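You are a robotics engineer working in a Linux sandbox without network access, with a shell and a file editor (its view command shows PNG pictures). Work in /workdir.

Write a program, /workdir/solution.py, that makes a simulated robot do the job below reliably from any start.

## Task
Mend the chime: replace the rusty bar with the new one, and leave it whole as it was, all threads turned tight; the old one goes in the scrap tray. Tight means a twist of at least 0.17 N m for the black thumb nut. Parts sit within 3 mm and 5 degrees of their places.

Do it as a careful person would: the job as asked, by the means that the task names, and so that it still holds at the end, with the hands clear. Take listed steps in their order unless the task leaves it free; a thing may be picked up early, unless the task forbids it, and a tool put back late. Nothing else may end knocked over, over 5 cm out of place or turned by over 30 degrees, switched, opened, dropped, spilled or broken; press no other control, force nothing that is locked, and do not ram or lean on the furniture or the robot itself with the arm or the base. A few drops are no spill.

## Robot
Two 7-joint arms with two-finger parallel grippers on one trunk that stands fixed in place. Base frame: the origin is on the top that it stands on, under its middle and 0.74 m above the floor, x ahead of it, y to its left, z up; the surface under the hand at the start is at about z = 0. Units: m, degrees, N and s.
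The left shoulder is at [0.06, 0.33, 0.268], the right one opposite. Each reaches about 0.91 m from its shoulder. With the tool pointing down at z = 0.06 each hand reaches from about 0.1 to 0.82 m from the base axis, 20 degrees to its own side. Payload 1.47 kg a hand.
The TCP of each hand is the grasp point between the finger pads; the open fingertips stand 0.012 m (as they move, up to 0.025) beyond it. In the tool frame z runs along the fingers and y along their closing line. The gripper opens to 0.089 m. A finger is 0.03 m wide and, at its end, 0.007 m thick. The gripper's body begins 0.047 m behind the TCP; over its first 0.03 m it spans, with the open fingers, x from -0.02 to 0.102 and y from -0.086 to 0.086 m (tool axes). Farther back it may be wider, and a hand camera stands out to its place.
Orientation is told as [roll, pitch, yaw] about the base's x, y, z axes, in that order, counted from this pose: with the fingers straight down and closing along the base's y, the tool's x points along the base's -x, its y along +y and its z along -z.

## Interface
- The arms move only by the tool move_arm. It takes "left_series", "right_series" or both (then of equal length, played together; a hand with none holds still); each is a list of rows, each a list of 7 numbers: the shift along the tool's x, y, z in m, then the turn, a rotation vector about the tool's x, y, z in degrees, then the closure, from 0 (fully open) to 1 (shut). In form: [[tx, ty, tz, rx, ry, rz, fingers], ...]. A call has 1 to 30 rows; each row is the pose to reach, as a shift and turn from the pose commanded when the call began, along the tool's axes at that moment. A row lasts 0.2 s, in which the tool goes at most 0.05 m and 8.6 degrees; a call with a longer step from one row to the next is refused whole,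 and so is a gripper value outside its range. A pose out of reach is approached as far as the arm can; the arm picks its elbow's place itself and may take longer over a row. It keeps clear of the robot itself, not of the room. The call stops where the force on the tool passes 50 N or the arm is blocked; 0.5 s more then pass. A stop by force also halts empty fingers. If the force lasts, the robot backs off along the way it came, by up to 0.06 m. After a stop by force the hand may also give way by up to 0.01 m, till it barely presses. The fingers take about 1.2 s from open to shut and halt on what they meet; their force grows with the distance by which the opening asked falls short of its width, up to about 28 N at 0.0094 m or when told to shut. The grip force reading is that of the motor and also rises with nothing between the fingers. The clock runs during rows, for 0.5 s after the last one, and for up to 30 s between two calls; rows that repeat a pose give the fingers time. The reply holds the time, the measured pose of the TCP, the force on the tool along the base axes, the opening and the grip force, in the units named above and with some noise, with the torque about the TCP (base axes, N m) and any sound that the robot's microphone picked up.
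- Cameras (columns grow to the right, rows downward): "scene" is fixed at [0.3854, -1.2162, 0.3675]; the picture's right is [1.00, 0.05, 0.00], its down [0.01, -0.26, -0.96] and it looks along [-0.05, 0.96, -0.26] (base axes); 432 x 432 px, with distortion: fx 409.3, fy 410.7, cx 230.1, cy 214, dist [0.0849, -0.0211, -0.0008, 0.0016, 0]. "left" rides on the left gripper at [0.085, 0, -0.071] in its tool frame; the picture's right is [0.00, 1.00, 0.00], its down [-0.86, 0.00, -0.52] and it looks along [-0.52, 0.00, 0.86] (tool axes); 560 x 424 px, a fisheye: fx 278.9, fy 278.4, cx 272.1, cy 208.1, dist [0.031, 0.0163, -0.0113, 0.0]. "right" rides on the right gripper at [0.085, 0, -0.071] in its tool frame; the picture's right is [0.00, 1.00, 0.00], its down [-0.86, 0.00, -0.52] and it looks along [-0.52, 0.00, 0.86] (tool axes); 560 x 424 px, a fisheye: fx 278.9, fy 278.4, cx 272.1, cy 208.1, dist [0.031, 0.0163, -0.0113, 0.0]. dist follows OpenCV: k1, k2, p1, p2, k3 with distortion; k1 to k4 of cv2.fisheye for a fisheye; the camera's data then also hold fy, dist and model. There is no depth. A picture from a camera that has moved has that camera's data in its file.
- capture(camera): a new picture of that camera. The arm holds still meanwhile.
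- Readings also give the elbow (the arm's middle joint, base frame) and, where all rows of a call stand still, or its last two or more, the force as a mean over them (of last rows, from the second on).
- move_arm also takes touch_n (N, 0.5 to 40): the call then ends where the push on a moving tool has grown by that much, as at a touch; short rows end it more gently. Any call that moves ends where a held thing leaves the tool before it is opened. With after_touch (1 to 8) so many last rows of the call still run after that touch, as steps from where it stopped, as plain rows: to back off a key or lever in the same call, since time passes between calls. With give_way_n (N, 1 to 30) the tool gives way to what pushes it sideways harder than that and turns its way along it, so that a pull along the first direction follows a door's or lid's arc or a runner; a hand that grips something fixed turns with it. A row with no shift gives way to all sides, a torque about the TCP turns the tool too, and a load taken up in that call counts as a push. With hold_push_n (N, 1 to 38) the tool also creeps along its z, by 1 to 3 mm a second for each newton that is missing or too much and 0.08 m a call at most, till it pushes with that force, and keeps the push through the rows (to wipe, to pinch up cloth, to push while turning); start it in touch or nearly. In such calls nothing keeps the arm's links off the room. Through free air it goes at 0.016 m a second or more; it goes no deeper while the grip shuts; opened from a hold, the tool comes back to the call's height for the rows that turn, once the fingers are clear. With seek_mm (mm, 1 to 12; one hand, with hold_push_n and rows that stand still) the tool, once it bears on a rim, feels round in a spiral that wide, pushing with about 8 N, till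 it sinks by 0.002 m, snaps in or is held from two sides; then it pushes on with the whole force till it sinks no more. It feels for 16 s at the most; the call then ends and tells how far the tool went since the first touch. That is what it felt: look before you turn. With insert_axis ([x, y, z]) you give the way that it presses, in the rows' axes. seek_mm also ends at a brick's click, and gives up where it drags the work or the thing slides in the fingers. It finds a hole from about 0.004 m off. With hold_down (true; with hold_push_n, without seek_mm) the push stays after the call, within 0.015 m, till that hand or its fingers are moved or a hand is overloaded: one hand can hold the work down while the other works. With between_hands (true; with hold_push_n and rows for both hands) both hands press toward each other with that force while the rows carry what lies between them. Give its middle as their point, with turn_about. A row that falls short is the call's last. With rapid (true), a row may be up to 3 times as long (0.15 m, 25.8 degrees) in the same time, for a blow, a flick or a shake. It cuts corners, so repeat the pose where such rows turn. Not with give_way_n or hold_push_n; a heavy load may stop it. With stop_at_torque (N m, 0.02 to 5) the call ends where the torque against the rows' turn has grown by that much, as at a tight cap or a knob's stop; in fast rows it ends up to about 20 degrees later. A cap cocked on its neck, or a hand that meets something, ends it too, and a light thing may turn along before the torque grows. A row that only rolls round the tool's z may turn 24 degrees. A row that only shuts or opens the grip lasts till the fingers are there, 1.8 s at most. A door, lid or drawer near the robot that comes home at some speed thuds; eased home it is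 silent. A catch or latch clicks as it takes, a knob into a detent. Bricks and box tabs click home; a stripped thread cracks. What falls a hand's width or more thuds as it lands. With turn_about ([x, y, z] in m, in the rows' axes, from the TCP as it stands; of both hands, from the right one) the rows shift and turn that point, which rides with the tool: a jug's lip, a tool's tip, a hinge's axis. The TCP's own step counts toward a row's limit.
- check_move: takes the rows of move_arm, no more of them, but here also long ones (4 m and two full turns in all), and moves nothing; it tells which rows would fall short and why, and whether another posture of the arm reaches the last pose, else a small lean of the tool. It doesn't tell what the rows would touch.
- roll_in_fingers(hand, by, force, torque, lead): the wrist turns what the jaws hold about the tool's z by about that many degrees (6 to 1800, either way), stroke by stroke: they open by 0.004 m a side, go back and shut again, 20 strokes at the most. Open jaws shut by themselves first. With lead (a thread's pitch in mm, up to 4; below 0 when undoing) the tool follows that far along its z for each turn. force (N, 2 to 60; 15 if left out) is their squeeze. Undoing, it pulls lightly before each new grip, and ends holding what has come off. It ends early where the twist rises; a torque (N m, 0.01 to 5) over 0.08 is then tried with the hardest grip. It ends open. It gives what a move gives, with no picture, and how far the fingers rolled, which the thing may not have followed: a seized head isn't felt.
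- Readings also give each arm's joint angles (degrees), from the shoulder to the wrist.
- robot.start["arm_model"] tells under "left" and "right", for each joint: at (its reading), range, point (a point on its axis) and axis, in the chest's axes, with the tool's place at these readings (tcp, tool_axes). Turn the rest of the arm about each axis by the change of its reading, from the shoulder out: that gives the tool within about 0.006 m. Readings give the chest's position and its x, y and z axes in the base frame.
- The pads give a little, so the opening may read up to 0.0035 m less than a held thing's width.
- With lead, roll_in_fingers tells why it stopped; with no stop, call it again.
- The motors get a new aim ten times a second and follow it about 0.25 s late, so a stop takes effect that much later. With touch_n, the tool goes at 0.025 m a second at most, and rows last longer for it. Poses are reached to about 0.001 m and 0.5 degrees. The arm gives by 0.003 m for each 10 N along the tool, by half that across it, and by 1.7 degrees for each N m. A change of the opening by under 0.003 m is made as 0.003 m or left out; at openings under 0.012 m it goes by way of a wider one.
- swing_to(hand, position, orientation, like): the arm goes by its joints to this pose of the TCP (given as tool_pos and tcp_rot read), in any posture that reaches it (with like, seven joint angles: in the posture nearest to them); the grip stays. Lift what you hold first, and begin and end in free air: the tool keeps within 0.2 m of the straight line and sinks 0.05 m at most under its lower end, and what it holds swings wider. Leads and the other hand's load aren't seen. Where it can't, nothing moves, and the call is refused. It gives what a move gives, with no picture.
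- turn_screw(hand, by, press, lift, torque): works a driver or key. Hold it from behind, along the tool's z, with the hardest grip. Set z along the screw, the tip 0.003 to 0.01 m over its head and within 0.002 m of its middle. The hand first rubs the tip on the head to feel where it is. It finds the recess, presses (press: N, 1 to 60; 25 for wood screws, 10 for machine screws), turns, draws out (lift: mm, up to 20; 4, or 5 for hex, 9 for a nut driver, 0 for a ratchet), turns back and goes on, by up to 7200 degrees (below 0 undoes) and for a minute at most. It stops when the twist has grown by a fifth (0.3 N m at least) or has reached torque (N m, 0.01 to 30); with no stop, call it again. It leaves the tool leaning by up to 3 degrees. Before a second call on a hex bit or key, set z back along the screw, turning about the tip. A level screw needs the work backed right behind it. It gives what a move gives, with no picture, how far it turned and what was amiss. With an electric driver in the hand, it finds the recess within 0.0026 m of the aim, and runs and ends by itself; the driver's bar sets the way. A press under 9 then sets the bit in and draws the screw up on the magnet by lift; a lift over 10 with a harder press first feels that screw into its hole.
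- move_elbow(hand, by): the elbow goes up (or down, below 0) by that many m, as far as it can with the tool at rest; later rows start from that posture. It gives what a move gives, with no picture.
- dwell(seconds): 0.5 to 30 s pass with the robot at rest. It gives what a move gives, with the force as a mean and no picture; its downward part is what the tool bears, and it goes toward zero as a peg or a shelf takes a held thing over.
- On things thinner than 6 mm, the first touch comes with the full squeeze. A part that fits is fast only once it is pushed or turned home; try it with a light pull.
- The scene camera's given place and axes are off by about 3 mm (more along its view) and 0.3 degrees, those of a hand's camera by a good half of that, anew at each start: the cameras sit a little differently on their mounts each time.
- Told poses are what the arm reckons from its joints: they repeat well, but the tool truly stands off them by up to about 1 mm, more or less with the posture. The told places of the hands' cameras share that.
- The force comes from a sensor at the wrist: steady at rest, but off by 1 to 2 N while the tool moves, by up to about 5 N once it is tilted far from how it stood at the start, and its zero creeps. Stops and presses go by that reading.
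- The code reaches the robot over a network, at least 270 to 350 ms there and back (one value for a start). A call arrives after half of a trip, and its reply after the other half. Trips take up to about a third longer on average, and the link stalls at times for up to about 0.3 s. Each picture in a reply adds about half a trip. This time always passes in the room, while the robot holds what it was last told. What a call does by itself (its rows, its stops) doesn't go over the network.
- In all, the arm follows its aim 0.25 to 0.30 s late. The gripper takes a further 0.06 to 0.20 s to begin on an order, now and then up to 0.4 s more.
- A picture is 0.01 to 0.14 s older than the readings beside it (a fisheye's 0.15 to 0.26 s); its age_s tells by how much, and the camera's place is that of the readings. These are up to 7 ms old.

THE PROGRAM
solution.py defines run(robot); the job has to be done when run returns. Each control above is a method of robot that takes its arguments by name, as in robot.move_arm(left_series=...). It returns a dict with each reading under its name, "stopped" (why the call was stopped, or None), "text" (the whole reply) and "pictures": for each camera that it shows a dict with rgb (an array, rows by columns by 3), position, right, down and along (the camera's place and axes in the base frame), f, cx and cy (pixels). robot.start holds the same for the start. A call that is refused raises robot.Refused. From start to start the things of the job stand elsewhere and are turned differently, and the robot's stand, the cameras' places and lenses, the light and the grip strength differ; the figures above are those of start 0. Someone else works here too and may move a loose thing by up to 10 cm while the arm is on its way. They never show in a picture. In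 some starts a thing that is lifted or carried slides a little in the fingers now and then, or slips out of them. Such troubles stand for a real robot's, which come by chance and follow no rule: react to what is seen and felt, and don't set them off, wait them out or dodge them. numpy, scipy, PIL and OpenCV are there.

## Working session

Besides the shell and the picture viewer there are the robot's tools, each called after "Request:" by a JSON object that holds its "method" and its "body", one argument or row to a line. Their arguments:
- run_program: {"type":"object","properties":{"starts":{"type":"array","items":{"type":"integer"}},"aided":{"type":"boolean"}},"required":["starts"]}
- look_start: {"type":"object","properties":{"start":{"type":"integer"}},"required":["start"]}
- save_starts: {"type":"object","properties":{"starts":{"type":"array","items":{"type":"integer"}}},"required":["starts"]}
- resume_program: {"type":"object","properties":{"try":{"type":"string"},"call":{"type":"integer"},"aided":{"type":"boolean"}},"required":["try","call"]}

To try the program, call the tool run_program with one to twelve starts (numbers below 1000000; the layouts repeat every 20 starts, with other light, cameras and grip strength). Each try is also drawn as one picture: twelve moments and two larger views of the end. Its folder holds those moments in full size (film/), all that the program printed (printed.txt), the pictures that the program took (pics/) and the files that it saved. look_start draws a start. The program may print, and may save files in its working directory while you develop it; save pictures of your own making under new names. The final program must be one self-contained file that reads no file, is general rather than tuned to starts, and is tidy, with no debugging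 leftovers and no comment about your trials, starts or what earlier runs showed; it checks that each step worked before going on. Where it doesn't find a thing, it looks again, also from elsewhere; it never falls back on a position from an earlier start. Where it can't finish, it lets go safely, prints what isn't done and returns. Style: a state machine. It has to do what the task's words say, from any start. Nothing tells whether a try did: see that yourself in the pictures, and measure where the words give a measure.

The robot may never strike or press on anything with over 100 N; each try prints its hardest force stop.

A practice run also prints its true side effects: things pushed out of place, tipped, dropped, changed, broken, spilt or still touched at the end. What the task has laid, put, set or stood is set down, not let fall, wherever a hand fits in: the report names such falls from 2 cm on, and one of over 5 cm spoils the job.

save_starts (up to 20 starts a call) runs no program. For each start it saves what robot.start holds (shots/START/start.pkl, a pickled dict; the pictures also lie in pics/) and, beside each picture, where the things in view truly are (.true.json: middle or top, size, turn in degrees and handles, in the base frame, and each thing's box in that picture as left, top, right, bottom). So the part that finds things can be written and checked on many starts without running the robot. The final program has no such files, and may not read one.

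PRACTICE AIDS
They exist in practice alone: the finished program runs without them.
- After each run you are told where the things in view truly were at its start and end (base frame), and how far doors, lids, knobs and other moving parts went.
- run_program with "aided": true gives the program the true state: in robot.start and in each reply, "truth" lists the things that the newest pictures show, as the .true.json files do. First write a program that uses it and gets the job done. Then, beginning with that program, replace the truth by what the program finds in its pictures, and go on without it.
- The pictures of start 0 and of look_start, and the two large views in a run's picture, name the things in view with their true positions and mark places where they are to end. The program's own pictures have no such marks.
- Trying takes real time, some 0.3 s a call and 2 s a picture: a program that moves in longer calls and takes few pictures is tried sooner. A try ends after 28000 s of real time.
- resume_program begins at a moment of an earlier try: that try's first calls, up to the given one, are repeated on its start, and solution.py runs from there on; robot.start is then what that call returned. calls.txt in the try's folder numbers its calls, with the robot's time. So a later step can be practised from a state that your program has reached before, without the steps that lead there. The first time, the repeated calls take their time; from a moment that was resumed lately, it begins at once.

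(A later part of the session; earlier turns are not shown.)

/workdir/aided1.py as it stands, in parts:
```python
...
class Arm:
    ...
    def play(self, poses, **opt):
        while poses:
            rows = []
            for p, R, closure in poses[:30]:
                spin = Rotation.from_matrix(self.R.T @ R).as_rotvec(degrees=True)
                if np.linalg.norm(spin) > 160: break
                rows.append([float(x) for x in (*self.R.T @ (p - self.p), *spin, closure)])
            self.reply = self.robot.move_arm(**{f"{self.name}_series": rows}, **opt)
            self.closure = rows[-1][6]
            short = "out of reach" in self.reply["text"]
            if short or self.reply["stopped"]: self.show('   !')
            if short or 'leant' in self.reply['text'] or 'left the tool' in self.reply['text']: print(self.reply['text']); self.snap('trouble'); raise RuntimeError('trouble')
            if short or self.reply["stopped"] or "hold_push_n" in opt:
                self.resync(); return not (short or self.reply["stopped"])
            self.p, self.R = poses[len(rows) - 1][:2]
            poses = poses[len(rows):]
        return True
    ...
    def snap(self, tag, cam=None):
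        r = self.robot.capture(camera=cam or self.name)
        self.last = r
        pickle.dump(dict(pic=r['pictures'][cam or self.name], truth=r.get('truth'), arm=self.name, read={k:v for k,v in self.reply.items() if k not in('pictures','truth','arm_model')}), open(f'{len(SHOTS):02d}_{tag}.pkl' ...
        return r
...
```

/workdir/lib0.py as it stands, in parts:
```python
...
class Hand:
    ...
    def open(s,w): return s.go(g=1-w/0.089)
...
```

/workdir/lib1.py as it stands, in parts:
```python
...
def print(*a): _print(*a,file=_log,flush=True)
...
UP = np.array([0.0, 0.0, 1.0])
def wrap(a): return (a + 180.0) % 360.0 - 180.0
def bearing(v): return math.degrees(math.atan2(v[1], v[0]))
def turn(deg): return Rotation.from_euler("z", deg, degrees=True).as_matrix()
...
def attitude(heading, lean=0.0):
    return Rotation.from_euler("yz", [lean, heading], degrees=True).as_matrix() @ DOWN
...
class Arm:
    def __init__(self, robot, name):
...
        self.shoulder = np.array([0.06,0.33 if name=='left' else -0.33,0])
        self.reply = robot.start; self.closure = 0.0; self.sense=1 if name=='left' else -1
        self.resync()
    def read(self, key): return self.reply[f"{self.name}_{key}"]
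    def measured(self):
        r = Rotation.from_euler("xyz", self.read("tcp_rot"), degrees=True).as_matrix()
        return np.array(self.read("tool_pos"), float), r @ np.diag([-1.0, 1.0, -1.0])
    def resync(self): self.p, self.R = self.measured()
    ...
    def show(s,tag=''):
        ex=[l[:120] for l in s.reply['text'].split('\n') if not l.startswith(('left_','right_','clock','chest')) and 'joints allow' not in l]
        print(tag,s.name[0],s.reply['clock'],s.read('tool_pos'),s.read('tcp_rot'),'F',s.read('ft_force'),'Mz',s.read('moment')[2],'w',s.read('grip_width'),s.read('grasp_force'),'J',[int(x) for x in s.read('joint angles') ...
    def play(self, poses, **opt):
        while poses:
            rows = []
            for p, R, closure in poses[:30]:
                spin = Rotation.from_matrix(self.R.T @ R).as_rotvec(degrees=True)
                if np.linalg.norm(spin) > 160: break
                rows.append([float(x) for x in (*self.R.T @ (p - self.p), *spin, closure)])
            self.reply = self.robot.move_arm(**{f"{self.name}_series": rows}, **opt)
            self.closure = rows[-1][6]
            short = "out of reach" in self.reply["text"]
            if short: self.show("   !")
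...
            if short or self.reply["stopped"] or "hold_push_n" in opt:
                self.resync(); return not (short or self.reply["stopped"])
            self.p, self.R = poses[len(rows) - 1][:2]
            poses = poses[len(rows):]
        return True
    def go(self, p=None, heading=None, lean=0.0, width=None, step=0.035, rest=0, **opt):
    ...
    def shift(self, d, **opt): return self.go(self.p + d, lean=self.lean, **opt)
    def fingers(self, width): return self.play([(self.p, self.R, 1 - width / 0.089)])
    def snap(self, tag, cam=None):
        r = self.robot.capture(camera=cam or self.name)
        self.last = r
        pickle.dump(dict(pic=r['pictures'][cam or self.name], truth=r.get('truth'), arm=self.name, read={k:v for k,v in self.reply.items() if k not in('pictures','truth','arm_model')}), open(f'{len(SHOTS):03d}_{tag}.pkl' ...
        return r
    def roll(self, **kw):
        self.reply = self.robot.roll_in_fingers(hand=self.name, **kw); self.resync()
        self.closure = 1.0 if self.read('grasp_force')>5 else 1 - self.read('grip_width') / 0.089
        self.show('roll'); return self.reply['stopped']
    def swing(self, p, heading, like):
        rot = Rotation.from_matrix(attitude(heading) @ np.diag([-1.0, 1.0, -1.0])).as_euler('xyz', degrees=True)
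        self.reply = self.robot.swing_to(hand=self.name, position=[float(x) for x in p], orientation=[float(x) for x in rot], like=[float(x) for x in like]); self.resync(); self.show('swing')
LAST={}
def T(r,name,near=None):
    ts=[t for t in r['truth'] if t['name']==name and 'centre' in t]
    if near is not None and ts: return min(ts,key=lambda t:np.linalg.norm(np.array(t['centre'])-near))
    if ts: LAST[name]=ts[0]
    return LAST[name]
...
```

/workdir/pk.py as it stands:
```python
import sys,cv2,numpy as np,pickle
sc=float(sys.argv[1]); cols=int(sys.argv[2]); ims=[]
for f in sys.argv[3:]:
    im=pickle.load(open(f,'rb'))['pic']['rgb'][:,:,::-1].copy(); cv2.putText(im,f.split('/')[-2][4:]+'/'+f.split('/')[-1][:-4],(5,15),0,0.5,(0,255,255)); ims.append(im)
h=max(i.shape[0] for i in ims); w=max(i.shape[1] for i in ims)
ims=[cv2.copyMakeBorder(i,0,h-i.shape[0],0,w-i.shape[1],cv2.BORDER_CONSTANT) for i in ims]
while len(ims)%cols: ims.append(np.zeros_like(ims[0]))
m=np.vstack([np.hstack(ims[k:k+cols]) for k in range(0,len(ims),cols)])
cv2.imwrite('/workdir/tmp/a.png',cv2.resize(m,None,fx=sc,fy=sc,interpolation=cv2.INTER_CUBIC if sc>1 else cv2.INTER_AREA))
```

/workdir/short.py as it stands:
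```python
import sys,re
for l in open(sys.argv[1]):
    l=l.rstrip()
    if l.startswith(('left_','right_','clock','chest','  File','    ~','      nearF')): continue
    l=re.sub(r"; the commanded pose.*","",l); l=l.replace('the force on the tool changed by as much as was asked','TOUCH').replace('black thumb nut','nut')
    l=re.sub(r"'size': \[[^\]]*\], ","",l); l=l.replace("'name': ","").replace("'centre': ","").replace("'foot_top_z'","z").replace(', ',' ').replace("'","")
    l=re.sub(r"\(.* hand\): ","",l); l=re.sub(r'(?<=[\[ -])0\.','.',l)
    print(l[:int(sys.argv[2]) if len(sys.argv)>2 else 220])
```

```bash
cd /workdir
cat > a2.py <<'E'
def job(robot):
    arms=[Arm(robot,'left'),Arm(robot,'right')]
    for n in ('door chime base','new bar','scrap tray','chime cover'):
        try: T(robot.start,n)
        except KeyError: pass
    for a in arms:
        a.go([*a.p[:2],max(0.33,a.p[2])])
    for a in arms:
        a.go(heading=bearing(a.p-a.shoulder)); r=a.snap('survey')
        for n in ('door chime base','new bar','scrap tray','chime cover'):
            try: T(r,n)
            except KeyError: pass
    b=LAST['door chime base']; c=np.array([*b['centre'][:2],0.]); yaw=b['yaw']
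    near,far=sorted(arms,key=lambda a:np.linalg.norm(a.shoulder-c))
    U=turn(yaw)[:,0]; V=turn(yaw)[:,1]; s=np.sign((far.shoulder-near.shoulder)@V); W=s*V
    def P(u,w,z): return c+U*u+W*w+UP*z
    def Hd(phi): return yaw+s*phi
    def upd(r):
        nonlocal c,yaw,U,V,W
        b=T(r,'door chime base'); c=np.array([*b['centre'][:2],0.]); yaw=b['yaw']; U=turn(yaw)[:,0]; V=turn(yaw)[:,1]; W=s*V
    def held(a,tag,name):
        r=a.snap(tag); p,R=a.measured(); t=T(r,name,p); d=R.T@(np.array(t['centre'])-p)
        print('   held',a.reply['clock'],name,d,'yaw',round(wrap(t['yaw']-a.heading),1),'tilt',t['tilt'],'w',a.read('grip_width')); return t
    def take(a,name,guess,dh,dz,width,top,tag,nut=False):
        for k in range(4):
            r=a.snap(tag); t=T(r,name,guess); g=np.array(t['centre']); h=a.heading if nut else a.heading+(t['yaw']+dh-a.heading+90)%180-90
            a.go([*g[:2],max(a.p[2],g[2]+dz+top)],h,width=width); a.go([*g[:2],g[2]+dz+top],h,rest=1); a.snap(tag)
            ok=a.go([*g[:2],g[2]+dz],step=0.005,touch_n=4); t=T(a.snap(tag+'low'),name,guess); d=np.array(t['centre'])-g
            if np.linalg.norm(d)>0.003 or not ok:
                print('MOVED',name,a.reply['clock'],d,ok,a.p[2]-g[2]-dz); guess=np.array(t['centre']); a.shift(UP*0.06); continue
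            a.fingers(0); a.show('took '+name); return held(a,tag+'held',name)
        raise RuntimeError('take')
    def rest(): far.go([*far.p[:2],0.33]); far.go(far.shoulder+U*0.3+UP*0.35,Hd(0),width=0.089)
    def park():
        near.go([*near.p[:2],0.3]); d=P(0.445,-0.21,0)-near.shoulder; d/=np.linalg.norm(d); b=bearing(d); p=near.shoulder+d*0.475+UP*0.36
        near.go(p,b,width=0.089); j=b*np.sign(-near.shoulder[1]); near.swing(p,b,[-140,0,j+140,90,0,90,0]); return p,b,j
    def unpark(pk): near.swing(pk[0],pk[1],[pk[2],0,0,90,0,90,0])
    near.go(P(0.42,-s*0.12,0.33),Hd(0)); near.snap('nearA'); near.go(P(0.25,-s*0.03,0.33),Hd(0)); near.snap('nearA'); near.go(P(0.24,0,0.2),Hd(0),width=0); near.snap('nearB')
    far.go(P(-0.02,0.02,0.33),Hd(90)); far.snap('cover0')
    far.go(P(0,0,0.19),Hd(40),rest=1); far.snap('cover1'); far.go(P(0,0,0.19),Hd(130),rest=1); far.snap('cover2'); far.go(P(0,0,0.17),Hd(90),width=0.07,rest=1); upd(far.snap('cover3'))
    hold=P(0.139,0,0.047)
    near.go(hold+U*0.04+UP*0.06,Hd(0),25); near.go(hold+UP*0.008,lean=25); near.shift(-UP*0.016,step=0.002,touch_n=3); near.shift(-UP*0.004,rest=2); near.show('holding')
    take(far,'chime cover',c,s*90,0.0465,0.07,0.04,'cover'); f=[]
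    for i in range(10):
        far.shift(UP*0.003,rest=2); f.append(far.read('ft_force')[2])
        if 'pop' in far.reply['text']: break
    print('pull',f); held(far,'popped','chime cover')
    far.shift(-UP*0.02,step=0.0015,touch_n=2.5); held(far,'loose','chime cover'); far.fingers(0.07); far.shift(UP*0.06); far.snap('loose'); rest()
    near.shift(UP*0.03+U*0.01); near.go(P(0.16,0,0.19),Hd(0),width=0.07); near.go(P(0.0,0,0.19),Hd(90)); near.show()
    take(near,'chime cover',c,s*90,0.0465,0.07,0.04,'ncover')
    near.go([*near.p[:2],0.172],step=0.015); held(near,'coverheld','chime cover')
    gate=P(0.29,-s*0.02,0.172); spot=P(0.47,-s*0.21,0.135)
    near.go(gate,step=0.02); held(near,'coverheld','chime cover'); near.go(spot,step=0.02); t=held(near,'coverheld','chime cover')
    near.shift(-UP*(t['foot_top_z'][0]-0.008),step=0.015); near.shift(-UP*0.02,step=0.002,touch_n=2.5); near.fingers(0.07); near.shift(UP*0.1); near.snap('coverdown')
    pk=park()
    far.go(P(0,0,0.33),Hd(90)); far.go(P(0,0,0.2))
    for phi in (130,75,20): far.go(P(0,0,0.17),Hd(phi),rest=1); r=far.snap('open')
    upd(r); rb=T(r,'rusty bar'); wr=np.sign((rb['centre']-c)@W)*0.046; print('rusty side v',wr*s)
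    rests={1:(0.125,-0.03),-1:(0.125,0.032)}
    for k in (1,-1):
        far.go(P(k*0.0455,wr,0.115),Hd(60),width=0.04,rest=1); r=far.snap('overnut'); n=np.array(T(r,'black thumb nut',P(k*0.0455,wr,0.06))['centre'])
        far.go([*n[:2],0.081],rest=1)
        for i in range(6):
            st=far.roll(by=-1800,lead=-1.0)
            if st: break
        held(far,'nutheld','black thumb nut')
        far.go([*far.p[:2],0.105],step=0.01); held(far,'nutheld','black thumb nut')
        far.go(P(0.125,wr,0.105),Hd(0),step=0.02); far.go(P(*rests[k],0.075),step=0.02); t=held(far,'nutheld','black thumb nut')
        far.shift(-UP*(t['centre'][2]-0.032),step=0.015); far.shift(-UP*0.016,step=0.0015,touch_n=2.5); far.fingers(0.04); far.go(P(*rests[k],0.115)); far.snap('nutdown')
    far.go(P(0,0,0.17),Hd(75),width=0.089); upd(far.snap('nonuts')); rest(); unpark(pk)
    t=LAST['scrap tray']; tc=np.array([*t['centre'][:2],0]); near.go(tc+UP*0.3,Hd(0)); near.go(tc+UP*0.2); near.snap('tray')
    gate=P(0.18,-s*0.02,0.17)
    near.go(gate,Hd(0)); near.go(P(0.03,0,0.17),Hd(80),rest=1); near.snap('nopen'); near.go(P(0.03,0,0.17),Hd(40),rest=1); near.snap('nopen'); near.go(P(0.03,0,0.17),Hd(0),rest=1); upd(near.snap('nopen'))
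    take(near,'rusty bar',c,0,0.0165,0.037,0.04,'old')
    near.shift(UP*0.015,step=0.003); near.go([*near.p[:2],0.1],step=0.015); held(near,'oldheld','rusty bar')
    near.go(P(0.22,-s*0.03,0.1),step=0.02); held(near,'oldheld','rusty bar')
    near.go(tc+UP*0.07,step=0.02); r=near.snap('overtray'); t=T(r,'scrap tray'); print('tray moved',np.array(t['centre'][:2])-tc[:2]); tc=np.array([*t['centre'][:2],0]); near.go(tc+UP*0.07,near.heading+(t['yaw']-near.heading+90)%180-90,step=0.02); held(near,'oldheld','rusty bar')
    near.go(tc+UP*0.038,step=0.02); near.shift(-UP*0.015,step=0.0015,touch_n=3); near.fingers(0.045); near.go(tc+UP*0.17); r=near.snap('olddown')
    t=T(r,'new bar'); near.go([*t['centre'][:2],0.17],Hd(0),width=0.06,rest=1)
    take(near,'new bar',c,0,0.0165,0.05,0.05,'new')
    near.go([*near.p[:2],0.1],step=0.015); held(near,'newheld','new bar')
    near.go(P(0.2,wr,0.1),Hd(0),step=0.02); held(near,'newheld','new bar')
    near.go(P(0,wr,0.1),step=0.02,rest=1); t=held(near,'newheld','new bar'); upd(near.last)
    near.go(near.measured()[0]+(P(0,wr,0.068)-t['centre']),step=0.01,rest=1); t=held(near,'newheld','new bar')
    near.go(near.measured()[0]+(P(0,wr,0)-t['centre'])*[1,1,0],rest=1); t=held(near,'newheld','new bar')
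    near.shift(-UP*0.022,step=0.0015,touch_n=3); t=held(near,'newheld','new bar'); near.fingers(0.037); near.go([*near.p[:2],0.125]); r=near.snap('newdown'); print(P(0,wr,0),T(r,'new bar'))
    near.go(gate,width=0.089); pk=park()
    far.go(P(0,0,0.33),Hd(75)); far.go(P(0,0,0.17),rest=1); upd(far.snap('withnew'))
    def snug(k,w,limit):
        far.go(P(k*0.0455,w,0.115),Hd(0)+15,width=0.04,rest=1); r=far.snap('overnut'); t=T(r,'black thumb nut',P(k*0.0455,w,0.06)); y0=t['yaw']-T(r,'door chime base')['yaw']
        far.go([*t['centre'][:2],0.081],rest=1); far.fingers(0); m=[]
        for i in range(limit):
            far.play([(far.p,attitude(far.heading-3),1.0)]); m.append(far.read('moment')[2])
            if len(m)>=4 and np.mean(m[-4:])>=0.24: break
        far.fingers(0.04); far.go([*far.p[:2],0.115]); r=far.snap('snug'); print('snug',m,wrap(T(r,'black thumb nut',far.p)['yaw']-T(r,'door chime base')['yaw']-y0)); upd(r)
    for k in (-1,1):
        far.go(P(*rests[k],0.115),Hd(0),width=0.045,rest=1)
        take(far,'black thumb nut',P(*rests[k],0.026),0,0.0185,0.045,0.04,'loosenut',True)
        far.go([*far.p[:2],0.105],step=0.015); held(far,'nutheld','black thumb nut')
        far.go(P(0.125,wr,0.105),step=0.02); far.go(P(k*0.0455,wr,0.105),Hd(60)+60,step=0.02,rest=1); t=held(far,'nutheld','black thumb nut'); upd(far.last)
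        far.go(far.measured()[0]+(P(k*0.0455,wr,0.075)-t['centre']),rest=1); t=held(far,'nutheld','black thumb nut')
        far.shift(-UP*0.015,step=0.0007,touch_n=2.5); t=held(far,'nutheld','black thumb nut'); print('   on',t['centre'],P(k*0.0455,wr,0),T(far.last,'door chime base')['centre']-c); h=far.heading
        far.play([(far.p,attitude(h-12*i),1.0) for i in range(1,11)],hold_push_n=4); t=held(far,'nutheld','black thumb nut'); upd(far.last)
        print('   started',t['centre'],P(k*0.0455,wr,0))
        if np.hypot(*(t['centre']-P(k*0.0455,wr,0))[:2])>0.003: raise RuntimeError('missed stud')
        far.fingers(0.036); far.go([*t['centre'][:2],0.086],Hd(60))
        for i in range(5):
            if far.roll(by=1800,lead=1.0,torque=0.25): break
        far.go([*far.p[:2],0.115]); upd(far.snap('tight')); snug(k,wr,30)
    for k in (1,-1): snug(k,-wr,9)
    far.go(P(0,0,0.17),Hd(90),width=0.089,rest=1); upd(far.snap('done')); rest(); unpark(pk)
    near.go([*spot[:2],0.2],Hd(90),width=0.07)
    take(near,'chime cover',c,s*90,0.0465,0.07,0.04,'coveraside')
    near.go([*near.p[:2],0.135],step=0.015); held(near,'coverheld','chime cover')
    near.go(P(0.29,-s*0.02,0.172),Hd(90),step=0.02); held(near,'coverheld','chime cover'); near.go(P(0,0,0.172),Hd(90),step=0.02,rest=1); t=held(near,'coverheld','chime cover')
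    near.go(near.measured()[0]+(c-t['centre'])*[1,1,0],near.heading+wrap(yaw-t['yaw']),rest=1); t=held(near,'coverheld','chime cover')
    near.shift(-UP*(t['foot_top_z'][0]-0.035),step=0.005,touch_n=4); t=held(near,'coverheld','chime cover')
    near.shift(-UP*0.025,step=0.002,touch_n=4); print(held(near,'coverheld','chime cover'))
    for f in (10,16,22,28,34):
        near.play([(near.p,near.R,1.0)]*8,hold_push_n=f); near.show(f'press{f}')
        if 'snap' in near.reply['text']: break
    near.fingers(0.07); near.go(P(0,0,0.19),width=0.089); r=near.snap('end'); print('END',T(r,'chime cover'),T(r,'door chime base')); near.go(P(0.2,0,0.25),Hd(0))
def run(robot):
    try: job(robot)
    except Exception:
        print(traceback.format_exc()[-400:]); _print('stopped')
        for n in ('left','right'):
            a=LIVE[n]
            if a.p[2]<0.25 and a.read('grip_width')<0.003:
                a.closure=0; a.resync(); a.go([*a.p[:2],0.17]); r=a.snap('drop'); print([(t['name'],t['centre'],t['yaw'],t['tilt']) for t in r['truth'] if 'centre' in t and t['name'] in('new bar','rusty bar','chime cover','black thumb nut')])
E
python - <<'E'
s=open('lib1.py').read()
s=s.replace("SHOTS=[]","SHOTS=[]; LIVE={}").replace("        self.robot, self.name = robot, name\n","        self.robot, self.name = robot, name; LIVE[name]=self\n")
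s=s.replace("print(self.reply['text']); self.snap('trouble')","self.show('TROUBLE'); self.snap('trouble')").replace("f'{len(SHOTS):02d}_","f'{len(SHOTS):03d}_")
open('lib1.py','w').write(s)
E
cat lib1.py a2.py > solution.py; python -m py_compile solution.py
```

```text
(no output)
```

Request:
{"method": "run_program", "body": {
  "starts": [14,19,1,2,3,4],
  "aided": true
}}

```text
start 14: the program ran to its end; ended at 886 s after 232 calls; force stops 0; side effects: none; picture: runs/023_start14/film.png
truly, at the start (base frame, m): new bar middle [0.421, -0.334, 0.019], turned -26.0 degrees; chime cover middle [0.191, -0.163, 0.057], turned -45.0 degrees; scrap tray top [0.509, -0.516, 0.004], turned -45.0 degrees; leaflet middle [0.472, -0.076, 0.133], turned -37.0 degrees; scrap tray middle [0.509, -0.516, 0.013], turned -45.0 degrees; card rest middle [0.421, -0.334, 0.009], turned -26.0 degrees; door chime base middle [0.191, -0.163, 0.03], turned -45.0 degrees
truly, at the end (base frame, m): brass tone bar middle [0.225, -0.128, 0.052], turned -46.0 degrees; new bar middle [0.159, -0.191, 0.052], turned -47.0 degrees; black thumb nut middle [0.128, -0.16, 0.062], turned 0.0 degrees; black thumb nut middle [0.273, -0.261, 0.026], turned -86.0 degrees; black thumb nut middle [0.194, -0.095, 0.062], turned -45.0 degrees; black thumb nut middle [0.257, -0.16, 0.062], turned -45.0 degrees; chime cover middle [0.375, -0.644, 0.039], turned -45.0 degrees; rusty bar middle [0.511, -0.515, 0.006], turned -45.0 degrees; scrap tray top [0.509, -0.516, 0.004], turned -45.0 degrees; door chime base middle [0.192, -0.16, 0.03], turned -46.0 degrees; card rest middle [0.421, -0.334, 0.009], turned -26.0 degrees; leaflet middle [0.472, -0.076, 0.133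], turned -37.0 degrees; scrap tray middle [0.509, -0.516, 0.013], turned -45.0 degrees
stopped

start 19: the program ran to its end; ended at 1128 s after 323 calls; force stops 0; side effects: none; picture: runs/023_start19/film.png
truly, at the start (base frame, m): new bar middle [0.478, 0.315, 0.019], turned 33.0 degrees; chime cover middle [0.233, 0.191, 0.057], turned 45.0 degrees; scrap tray top [0.587, 0.509, 0.004], turned 45.0 degrees; leaflet middle [0.285, 0.604, 0.133], turned 36.0 degrees; door chime base middle [0.233, 0.191, 0.03], turned 45.0 degrees; card rest middle [0.478, 0.315, 0.009], turned 33.0 degrees; scrap tray middle [0.587, 0.509, 0.013], turned 45.0 degrees
truly, at the end (base frame, m): chime cover middle [0.232, 0.187, 0.057], turned 45.0 degrees; rusty bar middle [0.587, 0.509, 0.006], turned 45.0 degrees; scrap tray top [0.587, 0.509, 0.004], turned 45.0 degrees; card rest middle [0.478, 0.314, 0.009], turned 33.0 degrees; door chime base middle [0.232, 0.187, 0.03], turned 45.0 degrees; leaflet middle [0.285, 0.604, 0.133], turned 36.0 degrees; scrap tray middle [0.587, 0.509, 0.013], turned 45.0 degrees

start 1: the program ran to its end; ended at 1211 s after 323 calls; force stops 0; side effects: none; picture: runs/023_start1/film.png
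truly, at the start (base frame, m): new bar middle [0.338, -0.452, 0.019], turned -37.0 degrees; chime cover middle [0.226, -0.198, 0.057], turned -45.0 degrees; scrap tray top [0.544, -0.552, 0.004], turned -45.0 degrees; leaflet middle [0.618, -0.076, 0.133], turned -52.0 degrees; door chime base middle [0.226, -0.198, 0.03], turned -45.0 degrees; card rest middle [0.338, -0.452, 0.009], turned -37.0 degrees; scrap tray middle [0.544, -0.552, 0.013], turned -45.0 degrees
truly, at the end (base frame, m): brass tone bar middle [0.259, -0.161, 0.052], turned -46.0 degrees; new bar middle [0.208, -0.211, 0.041], turned -46.0 degrees; black thumb nut middle [0.162, -0.193, 0.062], turned -43.0 degrees; black thumb nut middle [0.225, -0.257, 0.062], turned 13.0 degrees; black thumb nut middle [0.228, -0.129, 0.062], turned -64.0 degrees; black thumb nut middle [0.29, -0.193, 0.062], turned -65.0 degrees; chime cover middle [0.226, -0.193, 0.057], turned -46.0 degrees; rusty bar middle [0.545, -0.551, 0.006], turned -45.0 degrees; scrap tray top [0.544, -0.552, 0.004], turned -45.0 degrees; card rest middle [0.339, -0.452, 0.009], turned -37.0 degrees; door chime base middle [0.226, -0.193, 0.03], turned -46.0 degrees; scrap tray middle [0.544, -0.552, 0.013], turned -45.0 degrees; leaflet middle [0.618, -0.076, 0.133], turned -52.0 degrees

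start 2: the program ran to its end; ended at 1144 s after 323 calls; force stops 0; side effects: none; picture: runs/023_start2/film.png
truly, at the start (base frame, m): new bar middle [0.369, -0.429, 0.019], turned -36.0 degrees; chime cover middle [0.226, -0.198, 0.057], turned -45.0 degrees; scrap tray top [0.544, -0.552, 0.004], turned -45.0 degrees; leaflet middle [0.572, -0.105, 0.133], turned -32.0 degrees; card rest middle [0.369, -0.429, 0.009], turned -36.0 degrees; scrap tray middle [0.544, -0.552, 0.013], turned -45.0 degrees; door chime base middle [0.226, -0.198, 0.03], turned -45.0 degrees
truly, at the end (base frame, m): brass tone bar middle [0.261, -0.163, 0.052], turned -45.0 degrees; new bar middle [0.197, -0.227, 0.052], turned -45.0 degrees; black thumb nut middle [0.164, -0.196, 0.062], turned -3.0 degrees; black thumb nut middle [0.228, -0.26, 0.062], turned -6.0 degrees; black thumb nut middle [0.229, -0.131, 0.062], turned -63.0 degrees; black thumb nut middle [0.293, -0.194, 0.062], turned -61.0 degrees; chime cover middle [0.228, -0.195, 0.057], turned -45.0 degrees; rusty bar middle [0.545, -0.551, 0.006], turned -44.0 degrees; scrap tray top [0.544, -0.552, 0.004], turned -45.0 degrees; card rest middle [0.369, -0.429, 0.009], turned -36.0 degrees; door chime base middle [0.228, -0.195, 0.03], turned -45.0 degrees; leaflet middle [0.572, -0.105, 0.133], turned -32.0 degrees; scrap tray middle [0.544, -0.552, 0.013], turned -45.0 degrees

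start 3: the program ran to its end; ended at 1149 s after 320 calls; force stops 0; side effects: none; picture: runs/023_start3/film.png
truly, at the start (base frame, m): new bar middle [0.413, -0.37, 0.019], turned -78.0 degrees; chime cover middle [0.226, -0.198, 0.057], turned -45.0 degrees; scrap tray top [0.544, -0.552, 0.004], turned -45.0 degrees; leaflet middle [0.569, -0.05, 0.133], turned -49.0 degrees; card rest middle [0.413, -0.37, 0.009], turned -78.0 degrees; door chime base middle [0.226, -0.198, 0.03], turned -45.0 degrees; scrap tray middle [0.544, -0.552, 0.013], turned -45.0 degrees
truly, at the end (base frame, m): brass tone bar middle [0.263, -0.162, 0.052], turned -46.0 degrees; new bar middle [0.197, -0.227, 0.052], turned -46.0 degrees; black thumb nut middle [0.166, -0.194, 0.062], turned -7.0 degrees; black thumb nut middle [0.229, -0.258, 0.062], turned -6.0 degrees; black thumb nut middle [0.232, -0.13, 0.062], turned -59.0 degrees; black thumb nut middle [0.295, -0.194, 0.062], turned -62.0 degrees; chime cover middle [0.23, -0.194, 0.057], turned -46.0 degrees; rusty bar middle [0.546, -0.551, 0.006], turned -46.0 degrees; scrap tray top [0.545, -0.552, 0.004], turned -45.0 degrees; card rest middle [0.413, -0.37, 0.009], turned -78.0 degrees; door chime base middle [0.23, -0.194, 0.03], turned -46.0 degrees; scrap tray middle [0.545, -0.552, 0.013], turned -45.0 degrees; leaflet middle [0.569, -0.05, 0.133], turned -49.0 degrees

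start 4: the program ran to its end; ended at 1193 s after 317 calls; force stops 0; side effects: none; picture: runs/023_start4/film.png
truly, at the start (base frame, m): new bar middle [0.422, -0.378, 0.019], turned -49.0 degrees; chime cover middle [0.226, -0.198, 0.057], turned -45.0 degrees; scrap tray top [0.544, -0.552, 0.004], turned -45.0 degrees; card rest middle [0.422, -0.378, 0.009], turned -49.0 degrees; leaflet middle [0.618, -0.167, 0.133], turned -52.0 degrees; scrap tray middle [0.544, -0.552, 0.013], turned -45.0 degrees; door chime base middle [0.226, -0.198, 0.03], turned -45.0 degrees
truly, at the end (base frame, m): brass tone bar middle [0.26, -0.162, 0.052], turned -45.0 degrees; new bar middle [0.195, -0.227, 0.052], turned -46.0 degrees; black thumb nut middle [0.162, -0.195, 0.062], turned -2.0 degrees; black thumb nut middle [0.226, -0.259, 0.062], turned 2.0 degrees; black thumb nut middle [0.228, -0.13, 0.062], turned -59.0 degrees; black thumb nut middle [0.291, -0.195, 0.062], turned -59.0 degrees; chime cover middle [0.231, -0.192, 0.061], turned -45.0 degrees; rusty bar middle [0.545, -0.553, 0.006], turned -45.0 degrees; scrap tray top [0.545, -0.552, 0.004], turned -45.0 degrees; card rest middle [0.422, -0.378, 0.009], turned -49.0 degrees; door chime base middle [0.227, -0.195, 0.03], turned -45.0 degrees; leaflet middle [0.618, -0.167, 0.133], turned -52.0 degrees; scrap tray middle [0.545, -0.552, 0.013], turned -45.0 degrees
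```

```bash
cd /workdir; for s in 14 19 1 2 3 4; do echo "== $s"; python short.py runs/023_start$s/log.txt 190 | grep "MOVED\|TROUBLE\|^pull\|^snug\|  on \|tray moved\|rusty side\|Error\|^press\|^END" | grep -v "tray moved \[.* .*\]xx" | cut -c1-170 | sed 's/ J \[[^]]*\]//; s/Mz.*w/w/'; done
```

```text
== 14
pull [-6.1 -10.0 -1.9]
rusty side v -.046
tray moved [. .]
   on [.129 -.162 .067] [ .1283 -.1614  .    ] [.   .   .03]
snug [.18 .22 .24 .25 .34] -7.0
TROUBLE l 882.5 [.2233 -.2595 .1056] [.2 -.2 -177.4] F [.0 .9 -.2] w 7 the held thing left the tool
    if short or leant in self.reply[text] or left the tool in self.reply[text]: self.show(TROUBLE); self.snap(trouble); raise RuntimeError(trouble)
RuntimeError: trouble
== 19
pull [-3.4 -6.1 -1.3]
rusty side v -.046
tray moved [. .]
   on [.234 .123 .067] [.2334 .1233 .    ] [.   .   .03]
snug [.21 .17 .25 .32 .3] -4.0
   on [.297 .187 .067] [.2967 .1876 .    ] [.   .   .03]
snug [.24 .28 .34 .33] -5.0
snug [.17 .13 .13 .21 .32 .33] -16.0
snug [.12 .21 .24 .19 .33] -14.0
MOVED chime cover 1079.6 [ .048 -.041  .   ] True -6.938893903907228e-18
press10 l 1112.4 [.2318 .187 .111] [.2 .1 134.9] F [-.9 1.9 7.9] w .0401 27.6
press16 l 1114.8 [.232 .1868 .1107] [.2 .1 134.9] F [-2.8 3.9 13.7] w .0401 27.6
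press22 l 1117.2 [.2323 .1863 .1103] [.0 -.1 134.8] F [-4.3 4.4 20.3] w .0401 28.3
press28 l 1119.7 [.2318 .1872 .1094] [.0 .1 134.9] F [-5.3 6.3 24.0] w .0401 27.5 heard: snap
END {chime cover [.232 .187 .057] yaw: 45.0 tilt: 0 z: [.018 .096]} {door chime base [.232 .187 .03] yaw: 45.0 tilt: 0 z: [.0 .061]}
== 1
pull [-5.4 -10.4 -1.9]
rusty side v -.046
tray moved [. .]
   on [.161 -.197 .075] [ .1613 -.1974  .    ] [.   .   .03]
snug [.4 .34 .33 .27] 1.0
   on [.225 -.26 .067] [ .2245 -.2607  .    ] [.   .   .03]
snug [.3 .39 .34 .33] .0
snug [.12 .12 .21 .23 .29 .22 .25] -20.0
snug [.13 .18 .22 .19 .26 .28 .3] -19.0
MOVED chime cover 1163.5 [ .028 -.056  .   ] False .0109
press10 r 1197.9 [.2259 -.1925 .1046] [-.1 -.2 -135.9] F [.6 -2.4 7.3] w .0399 27.4
press16 r 1200.3 [.2264 -.1924 .1045] [-.1 -.2 -135.9] F [-1.8 -2.8 14.4] w .0399 27.5
press22 r 1202.8 [.2261 -.1927 .1035] [.0 -.1 -135.9] F [-5.6 -7.5 21.7] w .0399 27.8 heard: snap
END {chime cover [.226 -.193 .057] yaw: -46.0 tilt: 0 z: [.018 .096]} {door chime base [.226 -.193 .03] yaw: -46.0 tilt: 0 z: [.0 .061]}
== 2
pull [-5.7 -9.7 -1.8]
rusty side v -.046
tray moved [. .]
   on [.162 -.197 .067] [ .1623 -.1984  .    ] [.    .001 .03 ]
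snug [.17 .15 .09 .17 .21 .27 .36] -4.0
   on [.226 -.262 .067] [ .2266 -.2617  .    ] [.   .   .03]
snug [.18 .14 .12 .1 .14 .27 .25 .38] -5.0
snug [.14 .21 .23 .26 .2 .3] -16.0
snug [.09 .22 .26 .2 .24 .21 .34] -18.0
press10 r 1128.4 [.228 -.1953 .1115] [.0 -.2 -134.9] F [-1.2 -2.7 8.4] w .0402 27.1
press16 r 1130.9 [.2283 -.1952 .1115] [.0 -.3 -134.9] F [-4.3 -5.2 14.3] w .0402 27.5
press22 r 1133.4 [.2283 -.1951 .1113] [.0 -.3 -134.9] F [-4.6 -6.9 19.7] w .0402 27.6
press28 r 1135.9 [.2292 -.1939 .1098] [.0 -.1 -134.8] F [-3.0 -5.2 22.3] w .0402 27.9 heard: snap
END {chime cover [.228 -.195 .057] yaw: -45.0 tilt: 0 z: [.018 .096]} {door chime base [.228 -.195 .03] yaw: -45.0 tilt: 0 z: [.0 .061]}
== 3
pull [-4.9 -8.6 -1.1]
rusty side v -.046
tray moved [. .]
   on [.162 -.194 .068] [ .1623 -.1974  .    ] [-.001  .002  .03 ]
snug [.29 .2 .19 .2 .17 .23 .29 .29] -3.0
   on [.225 -.262 .067] [ .2255 -.2617  .    ] [.   .   .03]
snug [.21 .14 .14 .25 .28 .28 .37] -8.0
snug [.19 .22 .18 .24 .31 .23] -15.0
snug [.16 .16 .26 .28 .26] -13.0
press10 r 1132.5 [.2313 -.1933 .1047] [.3 .5 -136.1] F [-5.2 -3.5 10.7] w .0402 27.9
press16 r 1135.0 [.2314 -.1933 .1047] [.3 .5 -136.0] F [-6.1 -2.5 13.0] w .0402 27.5
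press22 r 1137.5 [.2316 -.193 .1044] [.2 .3 -136.0] F [-5.4 -5.2 20.5] w .0402 27.6
press28 r 1140.0 [.2324 -.1919 .1023] [.2 .5 -135.9] F [-5.6 -6.2 26.9] w .0402 27.3 heard: snap
END {chime cover [.23 -.194 .057] yaw: -46.0 tilt: 0 z: [.018 .096]} {door chime base [.23 -.194 .03] yaw: -46.0 tilt: 0 z: [.0 .061]}
== 4
pull [-5.9 -11.8 -1.6]
rusty side v -.046
tray moved [. .]
   on [.162 -.198 .067] [ .1623 -.1974  .    ] [.   .   .03]
snug [.15 .15 .18 .31 .22 .3] -9.0
   on [.226 -.261 .067] [ .2256 -.2607  .    ] [ .001 -.001  .03 ]
snug [.19 .21 .22 .28 .32] -4.0
snug [.17 .2 .28 .29 .29] -14.0
snug [.23 .13 .2 .29 .36] -14.0
press10 r 1174.0 [.2307 -.1914 .1119] [.1 -.4 -135.1] F [1.1 1.8 7.4] w .0401 28.5
press16 r 1176.5 [.2311 -.1909 .1108] [.1 -.1 -135.0] F [.2 -1.7 15.2] w .0401 27.8
press22 r 1179.0 [.2317 -.1902 .1098] [.2 .1 -135.0] F [-2.0 -1.9 20.0] w .0401 27.8
press28 r 1181.6 [.2318 -.1901 .1097] [.2 .2 -135.0] F [-4.4 -3.6 26.3] w .0401 27.4
press34 r 1184.0 [.2324 -.1898 .1094] [.2 .6 -135.0] F [-5.2 -4.5 32.5] w .0401 28.2
END {chime cover [.231 -.192 .061] yaw: -45.0 tilt: 3 z: [.018 .104]} {door chime base [.227 -.195 .03] yaw: -45.0 tilt: 0 z: [.0 .061]}
```

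```bash
cd /workdir; python - <<'E'
import re
for s in (14,19,1,2,3,4):
    last={}; print('==',s)
    for l in open(f'runs/023_start{s}/log.txt'):
        if l.startswith('took'): last={}
        m=re.match(r'   held (\S+) (.*) \[(.*)\] yaw (\S+) tilt (\S+) w (\S+)',l)
        if m:
            d=[float(x) for x in m[3].split()]; v=(d,float(m[4]),float(m[5]),float(m[1]))
            if m[2] in last and v[3]-last[m[2]][3]<40:
                o=last[m[2]]
                if max(abs(a-b) for a,b in zip(d,o[0]))>0.0022 or abs(v[2]-o[2])>2: print('  slide',m[1],m[2],o[:3],'->',v[:3])
            last[m[2]]=v
E
tail -8 runs/023_start14/log.txt | cut -c1-600
```

```text
== 14
  slide 95.6 chime cover ([-0.0002, -0.0009, 0.0515], -90.0, 0.0) -> ([0.0001, -0.0011, 0.0564], -90.0, 0.0)
== 19
  slide 598.5 new bar ([0.0003, 0.0007, 0.0157], 0.0, 0.0) -> ([-0.0003, 0.0007, 0.019], 0.0, 0.0)
  slide 1096.3 chime cover ([-0.0007, -0.0006, 0.0481], 90.0, 0.0) -> ([-0.0003, -0.0001, 0.0525], 90.0, 0.0)
== 1
  slide 535.5 black thumb nut ([-0.0002, 0.001, 0.019], -60.4, 0.0) -> ([0.0005, -0.0013, 0.0197], -60.0, 1.0)
== 2
  slide 1111.7 chime cover ([-0.0003, 0.0004, 0.0467], -90.0, 0.0) -> ([-0.0004, 0.0003, 0.0528], -90.0, 0.0)
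== 3
== 4
  slide 94.6 chime cover ([-0.0008, 0.0004, 0.0515], -90.0, 0.0) -> ([-0.0003, 0.0003, 0.0586], -90.0, 0.0)
  slide 1157.6 chime cover ([-0.0012, 0.0005, 0.0468], -90.0, 0.0) -> ([-0.0011, 0.0001, 0.0495], -90.0, 0.0)
TROUBLE l 882.5 [0.2233, -0.2595, 0.1056] [0.2, -0.2, -177.4] F [0.0, 0.9, -0.2] Mz 0.0 w 0.0 18.1 J [61, 35, 16, 89, -11, 56, 83] stopped in row 7 (left hand): the held thing left the tool; the commanded pose is now the measured one
^^^^^^^^^^^^^^
  File "solution.py", line 44, in play
    if short or 'leant' in self.reply['text'] or 'left the tool' in self.reply['text']: self.show('TROUBLE'); self.snap('trouble'); raise RuntimeError('trouble')
                                                                                                                                    ^^^^^^^^^^^^^^^^^^^^^^^^^^^^^
RuntimeError: trouble

[('new bar', [0.159, -0.191, 0.052], -47.0, 0), ('black thumb nut', [0.128, -0.16, 0.062], 0.0, 0), ('black thumb nut', [0.273, -0.261, 0.026], -86.0, 180), ('black thumb nut', [0.194, -0.095, 0.062], -45.0, 0), ('black thumb nut', [0.257, -0.16, 0.062], -45.0, 0), ('chime cover', [0.375, -0.644, 0.039], -45.0, 0), ('rusty bar', [0.511, -0.515, 0.006], -45.0, 0)]
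```

```bash
cd /workdir; python short.py runs/023_start1/log.txt 190 | grep -A9 "^took new bar"; python short.py runs/023_start4/log.txt 190 | tail -14 | head -9;  python short.py runs/023_start14/log.txt 190 | grep -B3 "^TROUBLE"; python pk.py 0.9 3 $(ls runs/023_start1/*new*.pkl | sed -n '7,11p') runs/023_start14/*drop.pkl
```

```text
took new bar r 613.2 [.3384 -.4507 .0355] [.2 -.1 142.8] F [.3 .1 -.2] Mz -.02 w .0281 28.0 J [56 -94 -86 154 -89 96 68]
   held 613.2 new bar [ .0007 -.0002  .0165] yaw .0 tilt 0 w .0281
   held 615.6 new bar [.0007 .0003 .0164] yaw .0 tilt 0 w .0281
   held 618.0 new bar [.0008 .0002 .0161] yaw .0 tilt 0 w .0281
   held 621.6 new bar [.001  .0002 .0161] yaw .0 tilt 0 w .0281
   held 623.5 new bar [.0009 .     .0162] yaw .0 tilt 0 w .0281
   held 625.3 new bar [.0012 .0003 .0161] yaw .0 tilt 0 w .0281
   held 628.1 new bar [.0009 .0003 .0161] yaw .0 tilt 0 w .0277
[ .1935 -.2295  .    ] {new bar [.199 -.224 .054] yaw: -45.0 tilt: 63 z: [.04 .067]}
swing r 644.1 [.3969 -.6651 .36] [.0 -.1 134.9] F [-.2 .5 -.5] Mz -.03 w .0888 .1 J [-134 6 94 95 -6 85 5]
   held 1150.9 chime cover [-.0014 -.0001  .047 ] yaw -90.0 tilt 0 w .0401
   held 1153.2 chime cover [-.0012  .0005  .0468] yaw -90.0 tilt 0 w .0401
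   held 1157.6 chime cover [-.0011  .0001  .0495] yaw -90.0 tilt 0 w .0401
   held 1162.3 chime cover [-.0009  .0001  .0493] yaw -90.0 tilt 0 w .0401
   held 1164.2 chime cover [-.0009  .      .0497] yaw -90.0 tilt 0 w .0401
   held 1167.8 chime cover [-.0016  .      .0487] yaw -90.0 tilt 0 w .0401
   held 1170.8 chime cover [-.0009  .0001  .0497] yaw -89.8 tilt 0 w .0401
{chime cover [.229 -.194 .065] yaw: -45.0 tilt: 0 z: [.026 .104]}
press10 r 1174.0 [.2307 -.1914 .1119] [.1 -.4 -135.1] F [1.1 1.8 7.4] Mz .02 w .0401 28.5 J [-1 -59 47 170 43 66 -39]
took nut l 876.0 [.2578 -.2714 .0444] [.0 -.3 133.7] F [-.3 .6 -.1] Mz -.01 w .0249 27.9 J [54 46 23 83 -20 54 37]
   held 876.0 nut [.0007 .0003 .0184] yaw -61.0 tilt 0 w .0249
   held 878.5 nut [.0007 .0002 .0186] yaw -61.0 tilt 0 w .0249
TROUBLE l 882.5 [.2233 -.2595 .1056] [.2 -.2 -177.4] F [.0 .9 -.2] Mz .0 w .0 18.1 J [61 35 16 89 -11 56 83] stopped in row 7 the held thing left the tool
```

View /workdir/tmp/a.png

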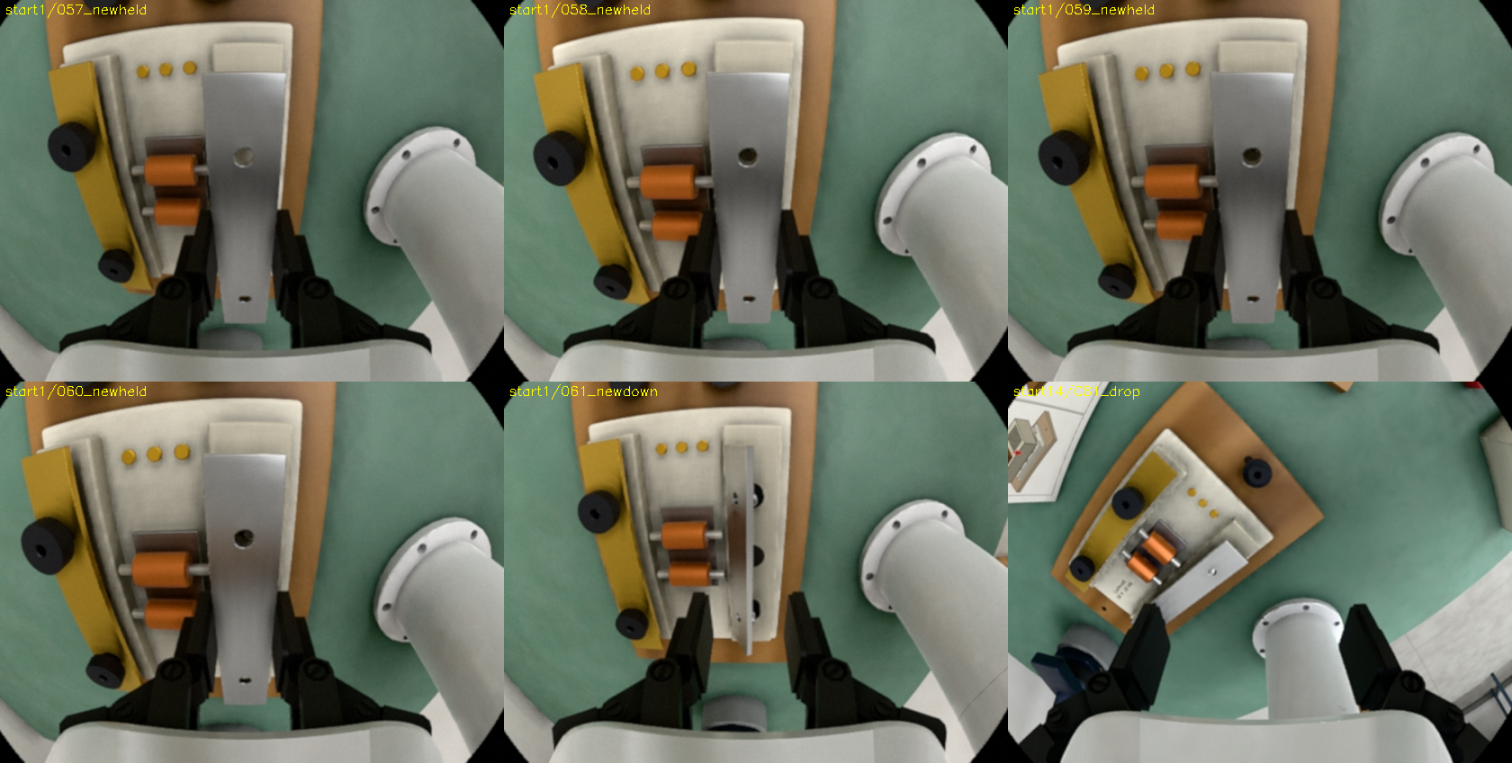

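```bash
cd /workdir
tail -3 runs/023_start14/calls.txt; cat > q5.py <<'E'
def job(robot):
    a=Arm(robot,'left'); a.closure=0.0
    def tr(tag,g=None):
        r=a.snap(tag); n=T(r,'black thumb nut',a.p-UP*0.02 if g is None else g); print('   ',tag,n['centre'],n['yaw'],n['tilt'],'w',a.read('grip_width')); return np.array(n['centre'])
    n=np.array([0.273,-0.261,0.026]); a.go([*n[:2],0.11],-45,width=0.045,rest=1); n=tr('flipped',n); b=T(a.last,'door chime base'); R=turn(b['yaw']); c=np.array([*b['centre'][:2],0])
    a.go(n+UP*0.0185,rest=1); a.fingers(0); tr('held'); a.go([*n[:2],0.1])
    st=c+R@[0.0455,-0.046,0]; a.go(st+UP*0.1,70,rest=1); m=tr('held'); a.go(a.measured()[0]+st+UP*0.073-m,rest=1); tr('held')
    a.shift(-UP*0.015,step=0.0007,touch_n=2.5); tr('on'); h=a.heading
    a.play([(a.p,attitude(h-12*i),1.0) for i in range(1,11)],hold_push_n=4); m=tr('started')
    a.shift(UP*0.005,step=0.001,touch_n=4); a.show('tug'); print(a.reply['stopped']); m=tr('tugged')
    a.fingers(0.036); a.go([*m[:2],0.086],15); a.roll(by=500,lead=1.0,torque=0.25); tr('rolled'); a.go([*m[:2],0.084],15)
    for i in range(3):
        if a.roll(by=-1000,lead=-1.0): break
    tr('off'); a.go([*a.p[:2],0.11]); sp=c+R@[0.2,0.04,0]
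    a.go(sp+UP*0.11,-45); a.go(sp+UP*0.07,-45,65); a.show('leant'); a.shift(-UP*0.06,step=0.003,touch_n=2.5); a.show('down'); a.fingers(0.045); a.shift(UP*0.08); a.go(sp+UP*0.11,-45); n=tr('onside',sp)
    a.go(n+[0,0,0.1],20); tr('onside',n); a.go(n+[0,0,0.1],-45); n=tr('onside',n)
    a.go(n+UP*0.016,step=0.01,rest=1); a.fingers(0); tr('held'); a.shift(UP*0.04); a.go(lean=55); tr('leant'); a.shift(-UP*0.05,step=0.003,touch_n=2.5); a.show('down'); tr('down'); a.fingers(0.045); tr('open'); a.shift(UP*0.08); a.go(lean=0); tr('end',n)
E
sed -i "s/'leant' in self.reply\['text'\]/'leant on' in self.reply['text']/" lib1.py; cat lib1.py q5.py > solution.py
```

```text
230 882.9 s capture
231 885.2 s move_arm
232 885.6 s capture
```

Request:
{"method": "resume_program", "body": {
  "try": "023_start14",
  "call": 231,
  "aided": true
}}

```text
start 14: the program ran to its end; ended at 989 s after 27 calls; force stops 0; side effects: chime nut1 is still touched; picture: runs/024_start14/film.png
truly, at the start (base frame, m): new bar middle [0.421, -0.334, 0.019], turned -26.0 degrees; chime cover middle [0.191, -0.163, 0.057], turned -45.0 degrees; scrap tray top [0.509, -0.516, 0.004], turned -45.0 degrees; leaflet middle [0.472, -0.076, 0.133], turned -37.0 degrees; scrap tray middle [0.509, -0.516, 0.013], turned -45.0 degrees; card rest middle [0.421, -0.334, 0.009], turned -26.0 degrees; door chime base middle [0.191, -0.163, 0.03], turned -45.0 degrees
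truly, at the end (base frame, m): brass tone bar middle [0.225, -0.128, 0.052], turned -46.0 degrees; new bar middle [0.159, -0.191, 0.052], turned -47.0 degrees; black thumb nut middle [0.128, -0.16, 0.062], turned 1.0 degrees; black thumb nut middle [0.357, -0.274, 0.083], turned -118.0 degrees; black thumb nut middle [0.194, -0.096, 0.062], turned -45.0 degrees; black thumb nut middle [0.257, -0.16, 0.062], turned -45.0 degrees; chime cover middle [0.375, -0.644, 0.039], turned -45.0 degrees; rusty bar middle [0.511, -0.515, 0.006], turned -45.0 degrees; scrap tray top [0.509, -0.516, 0.004], turned -45.0 degrees; card rest middle [0.421, -0.334, 0.009], turned -26.0 degrees; leaflet middle [0.472, -0.076, 0.133], turned -37.0 degrees; door chime base middle [0.192, -0.16, 0.03], turned -46.0 degrees; scrap tray middle [0.509, -0.516, 0.013], turned -45.0 degrees
^^^^^^^
RuntimeError: trouble
```

```bash
cd /workdir; python short.py runs/024_start14/log.txt 220
```

```text
    flipped [.273 -.261 .026] -86.0 180 w .0448
    held [.273 -.261 .026] -86.0 180 w .0243
    held [.19 -.224 .082] 29.0 180 w .0243
    held [.191 -.224 .074] 29.0 180 w .0243
    on [.191 -.225 .063] 29.0 180 w .0243
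    started [.191 -.225 .063] -92.0 180 w .0243
tug l 912.1 [.1911 -.224 .0854] [.1 -.1 129.8] F [-.3 1.1 -.4] Mz -.01 w .0243 27.6 J [54 31 25 102 -16 50 37]
None
    tugged [.191 -.225 .066] -92.0 180 w .0243
roll l 957.2 [.191 -.224 .0842] [-.3 -.5 -125.5] F [-.2 .8 -.4] Mz -.01 w .0376 .1 J [71 28 5 103 -2 48 132] fingers rolled: 500.0 strokes: 5
    rolled [.191 -.224 .063] 126.0 180 w .0376
roll l 979.7 [.1913 -.2241 .09] [-.2 .0 -74.6] F [-.1 .7 .1] Mz .0 w .0249 27.8 J [90 28 -15 102 10 49 175] fingers rolled: -270.0 strokes: 3 stopped: it has come off its thread and is still held
    off [.191 -.224 .068] 39.0 180 w .0249
   ! l 988.0 [.3593 -.2763 .1038] [.0 -9.7 135.0] F [.1 .8 -1.1] Mz .01 w .0243 28.3 J [60 67 8 30 -5 91 19] left hand out of reach approached as far as the arm can: row 2 (row 2: the arm is stretched; short by .003 m an
TROUBLE l 988.0 [.3593 -.2763 .1038] [.0 -9.7 135.0] F [.1 .8 -1.1] Mz .01 w .0243 28.3 J [60 67 8 30 -5 91 19] left hand out of reach approached as far as the arm can: row 2 (row 2: the arm is stretched; short by .003 m
Traceback (most recent call last):
RuntimeError: trouble
```

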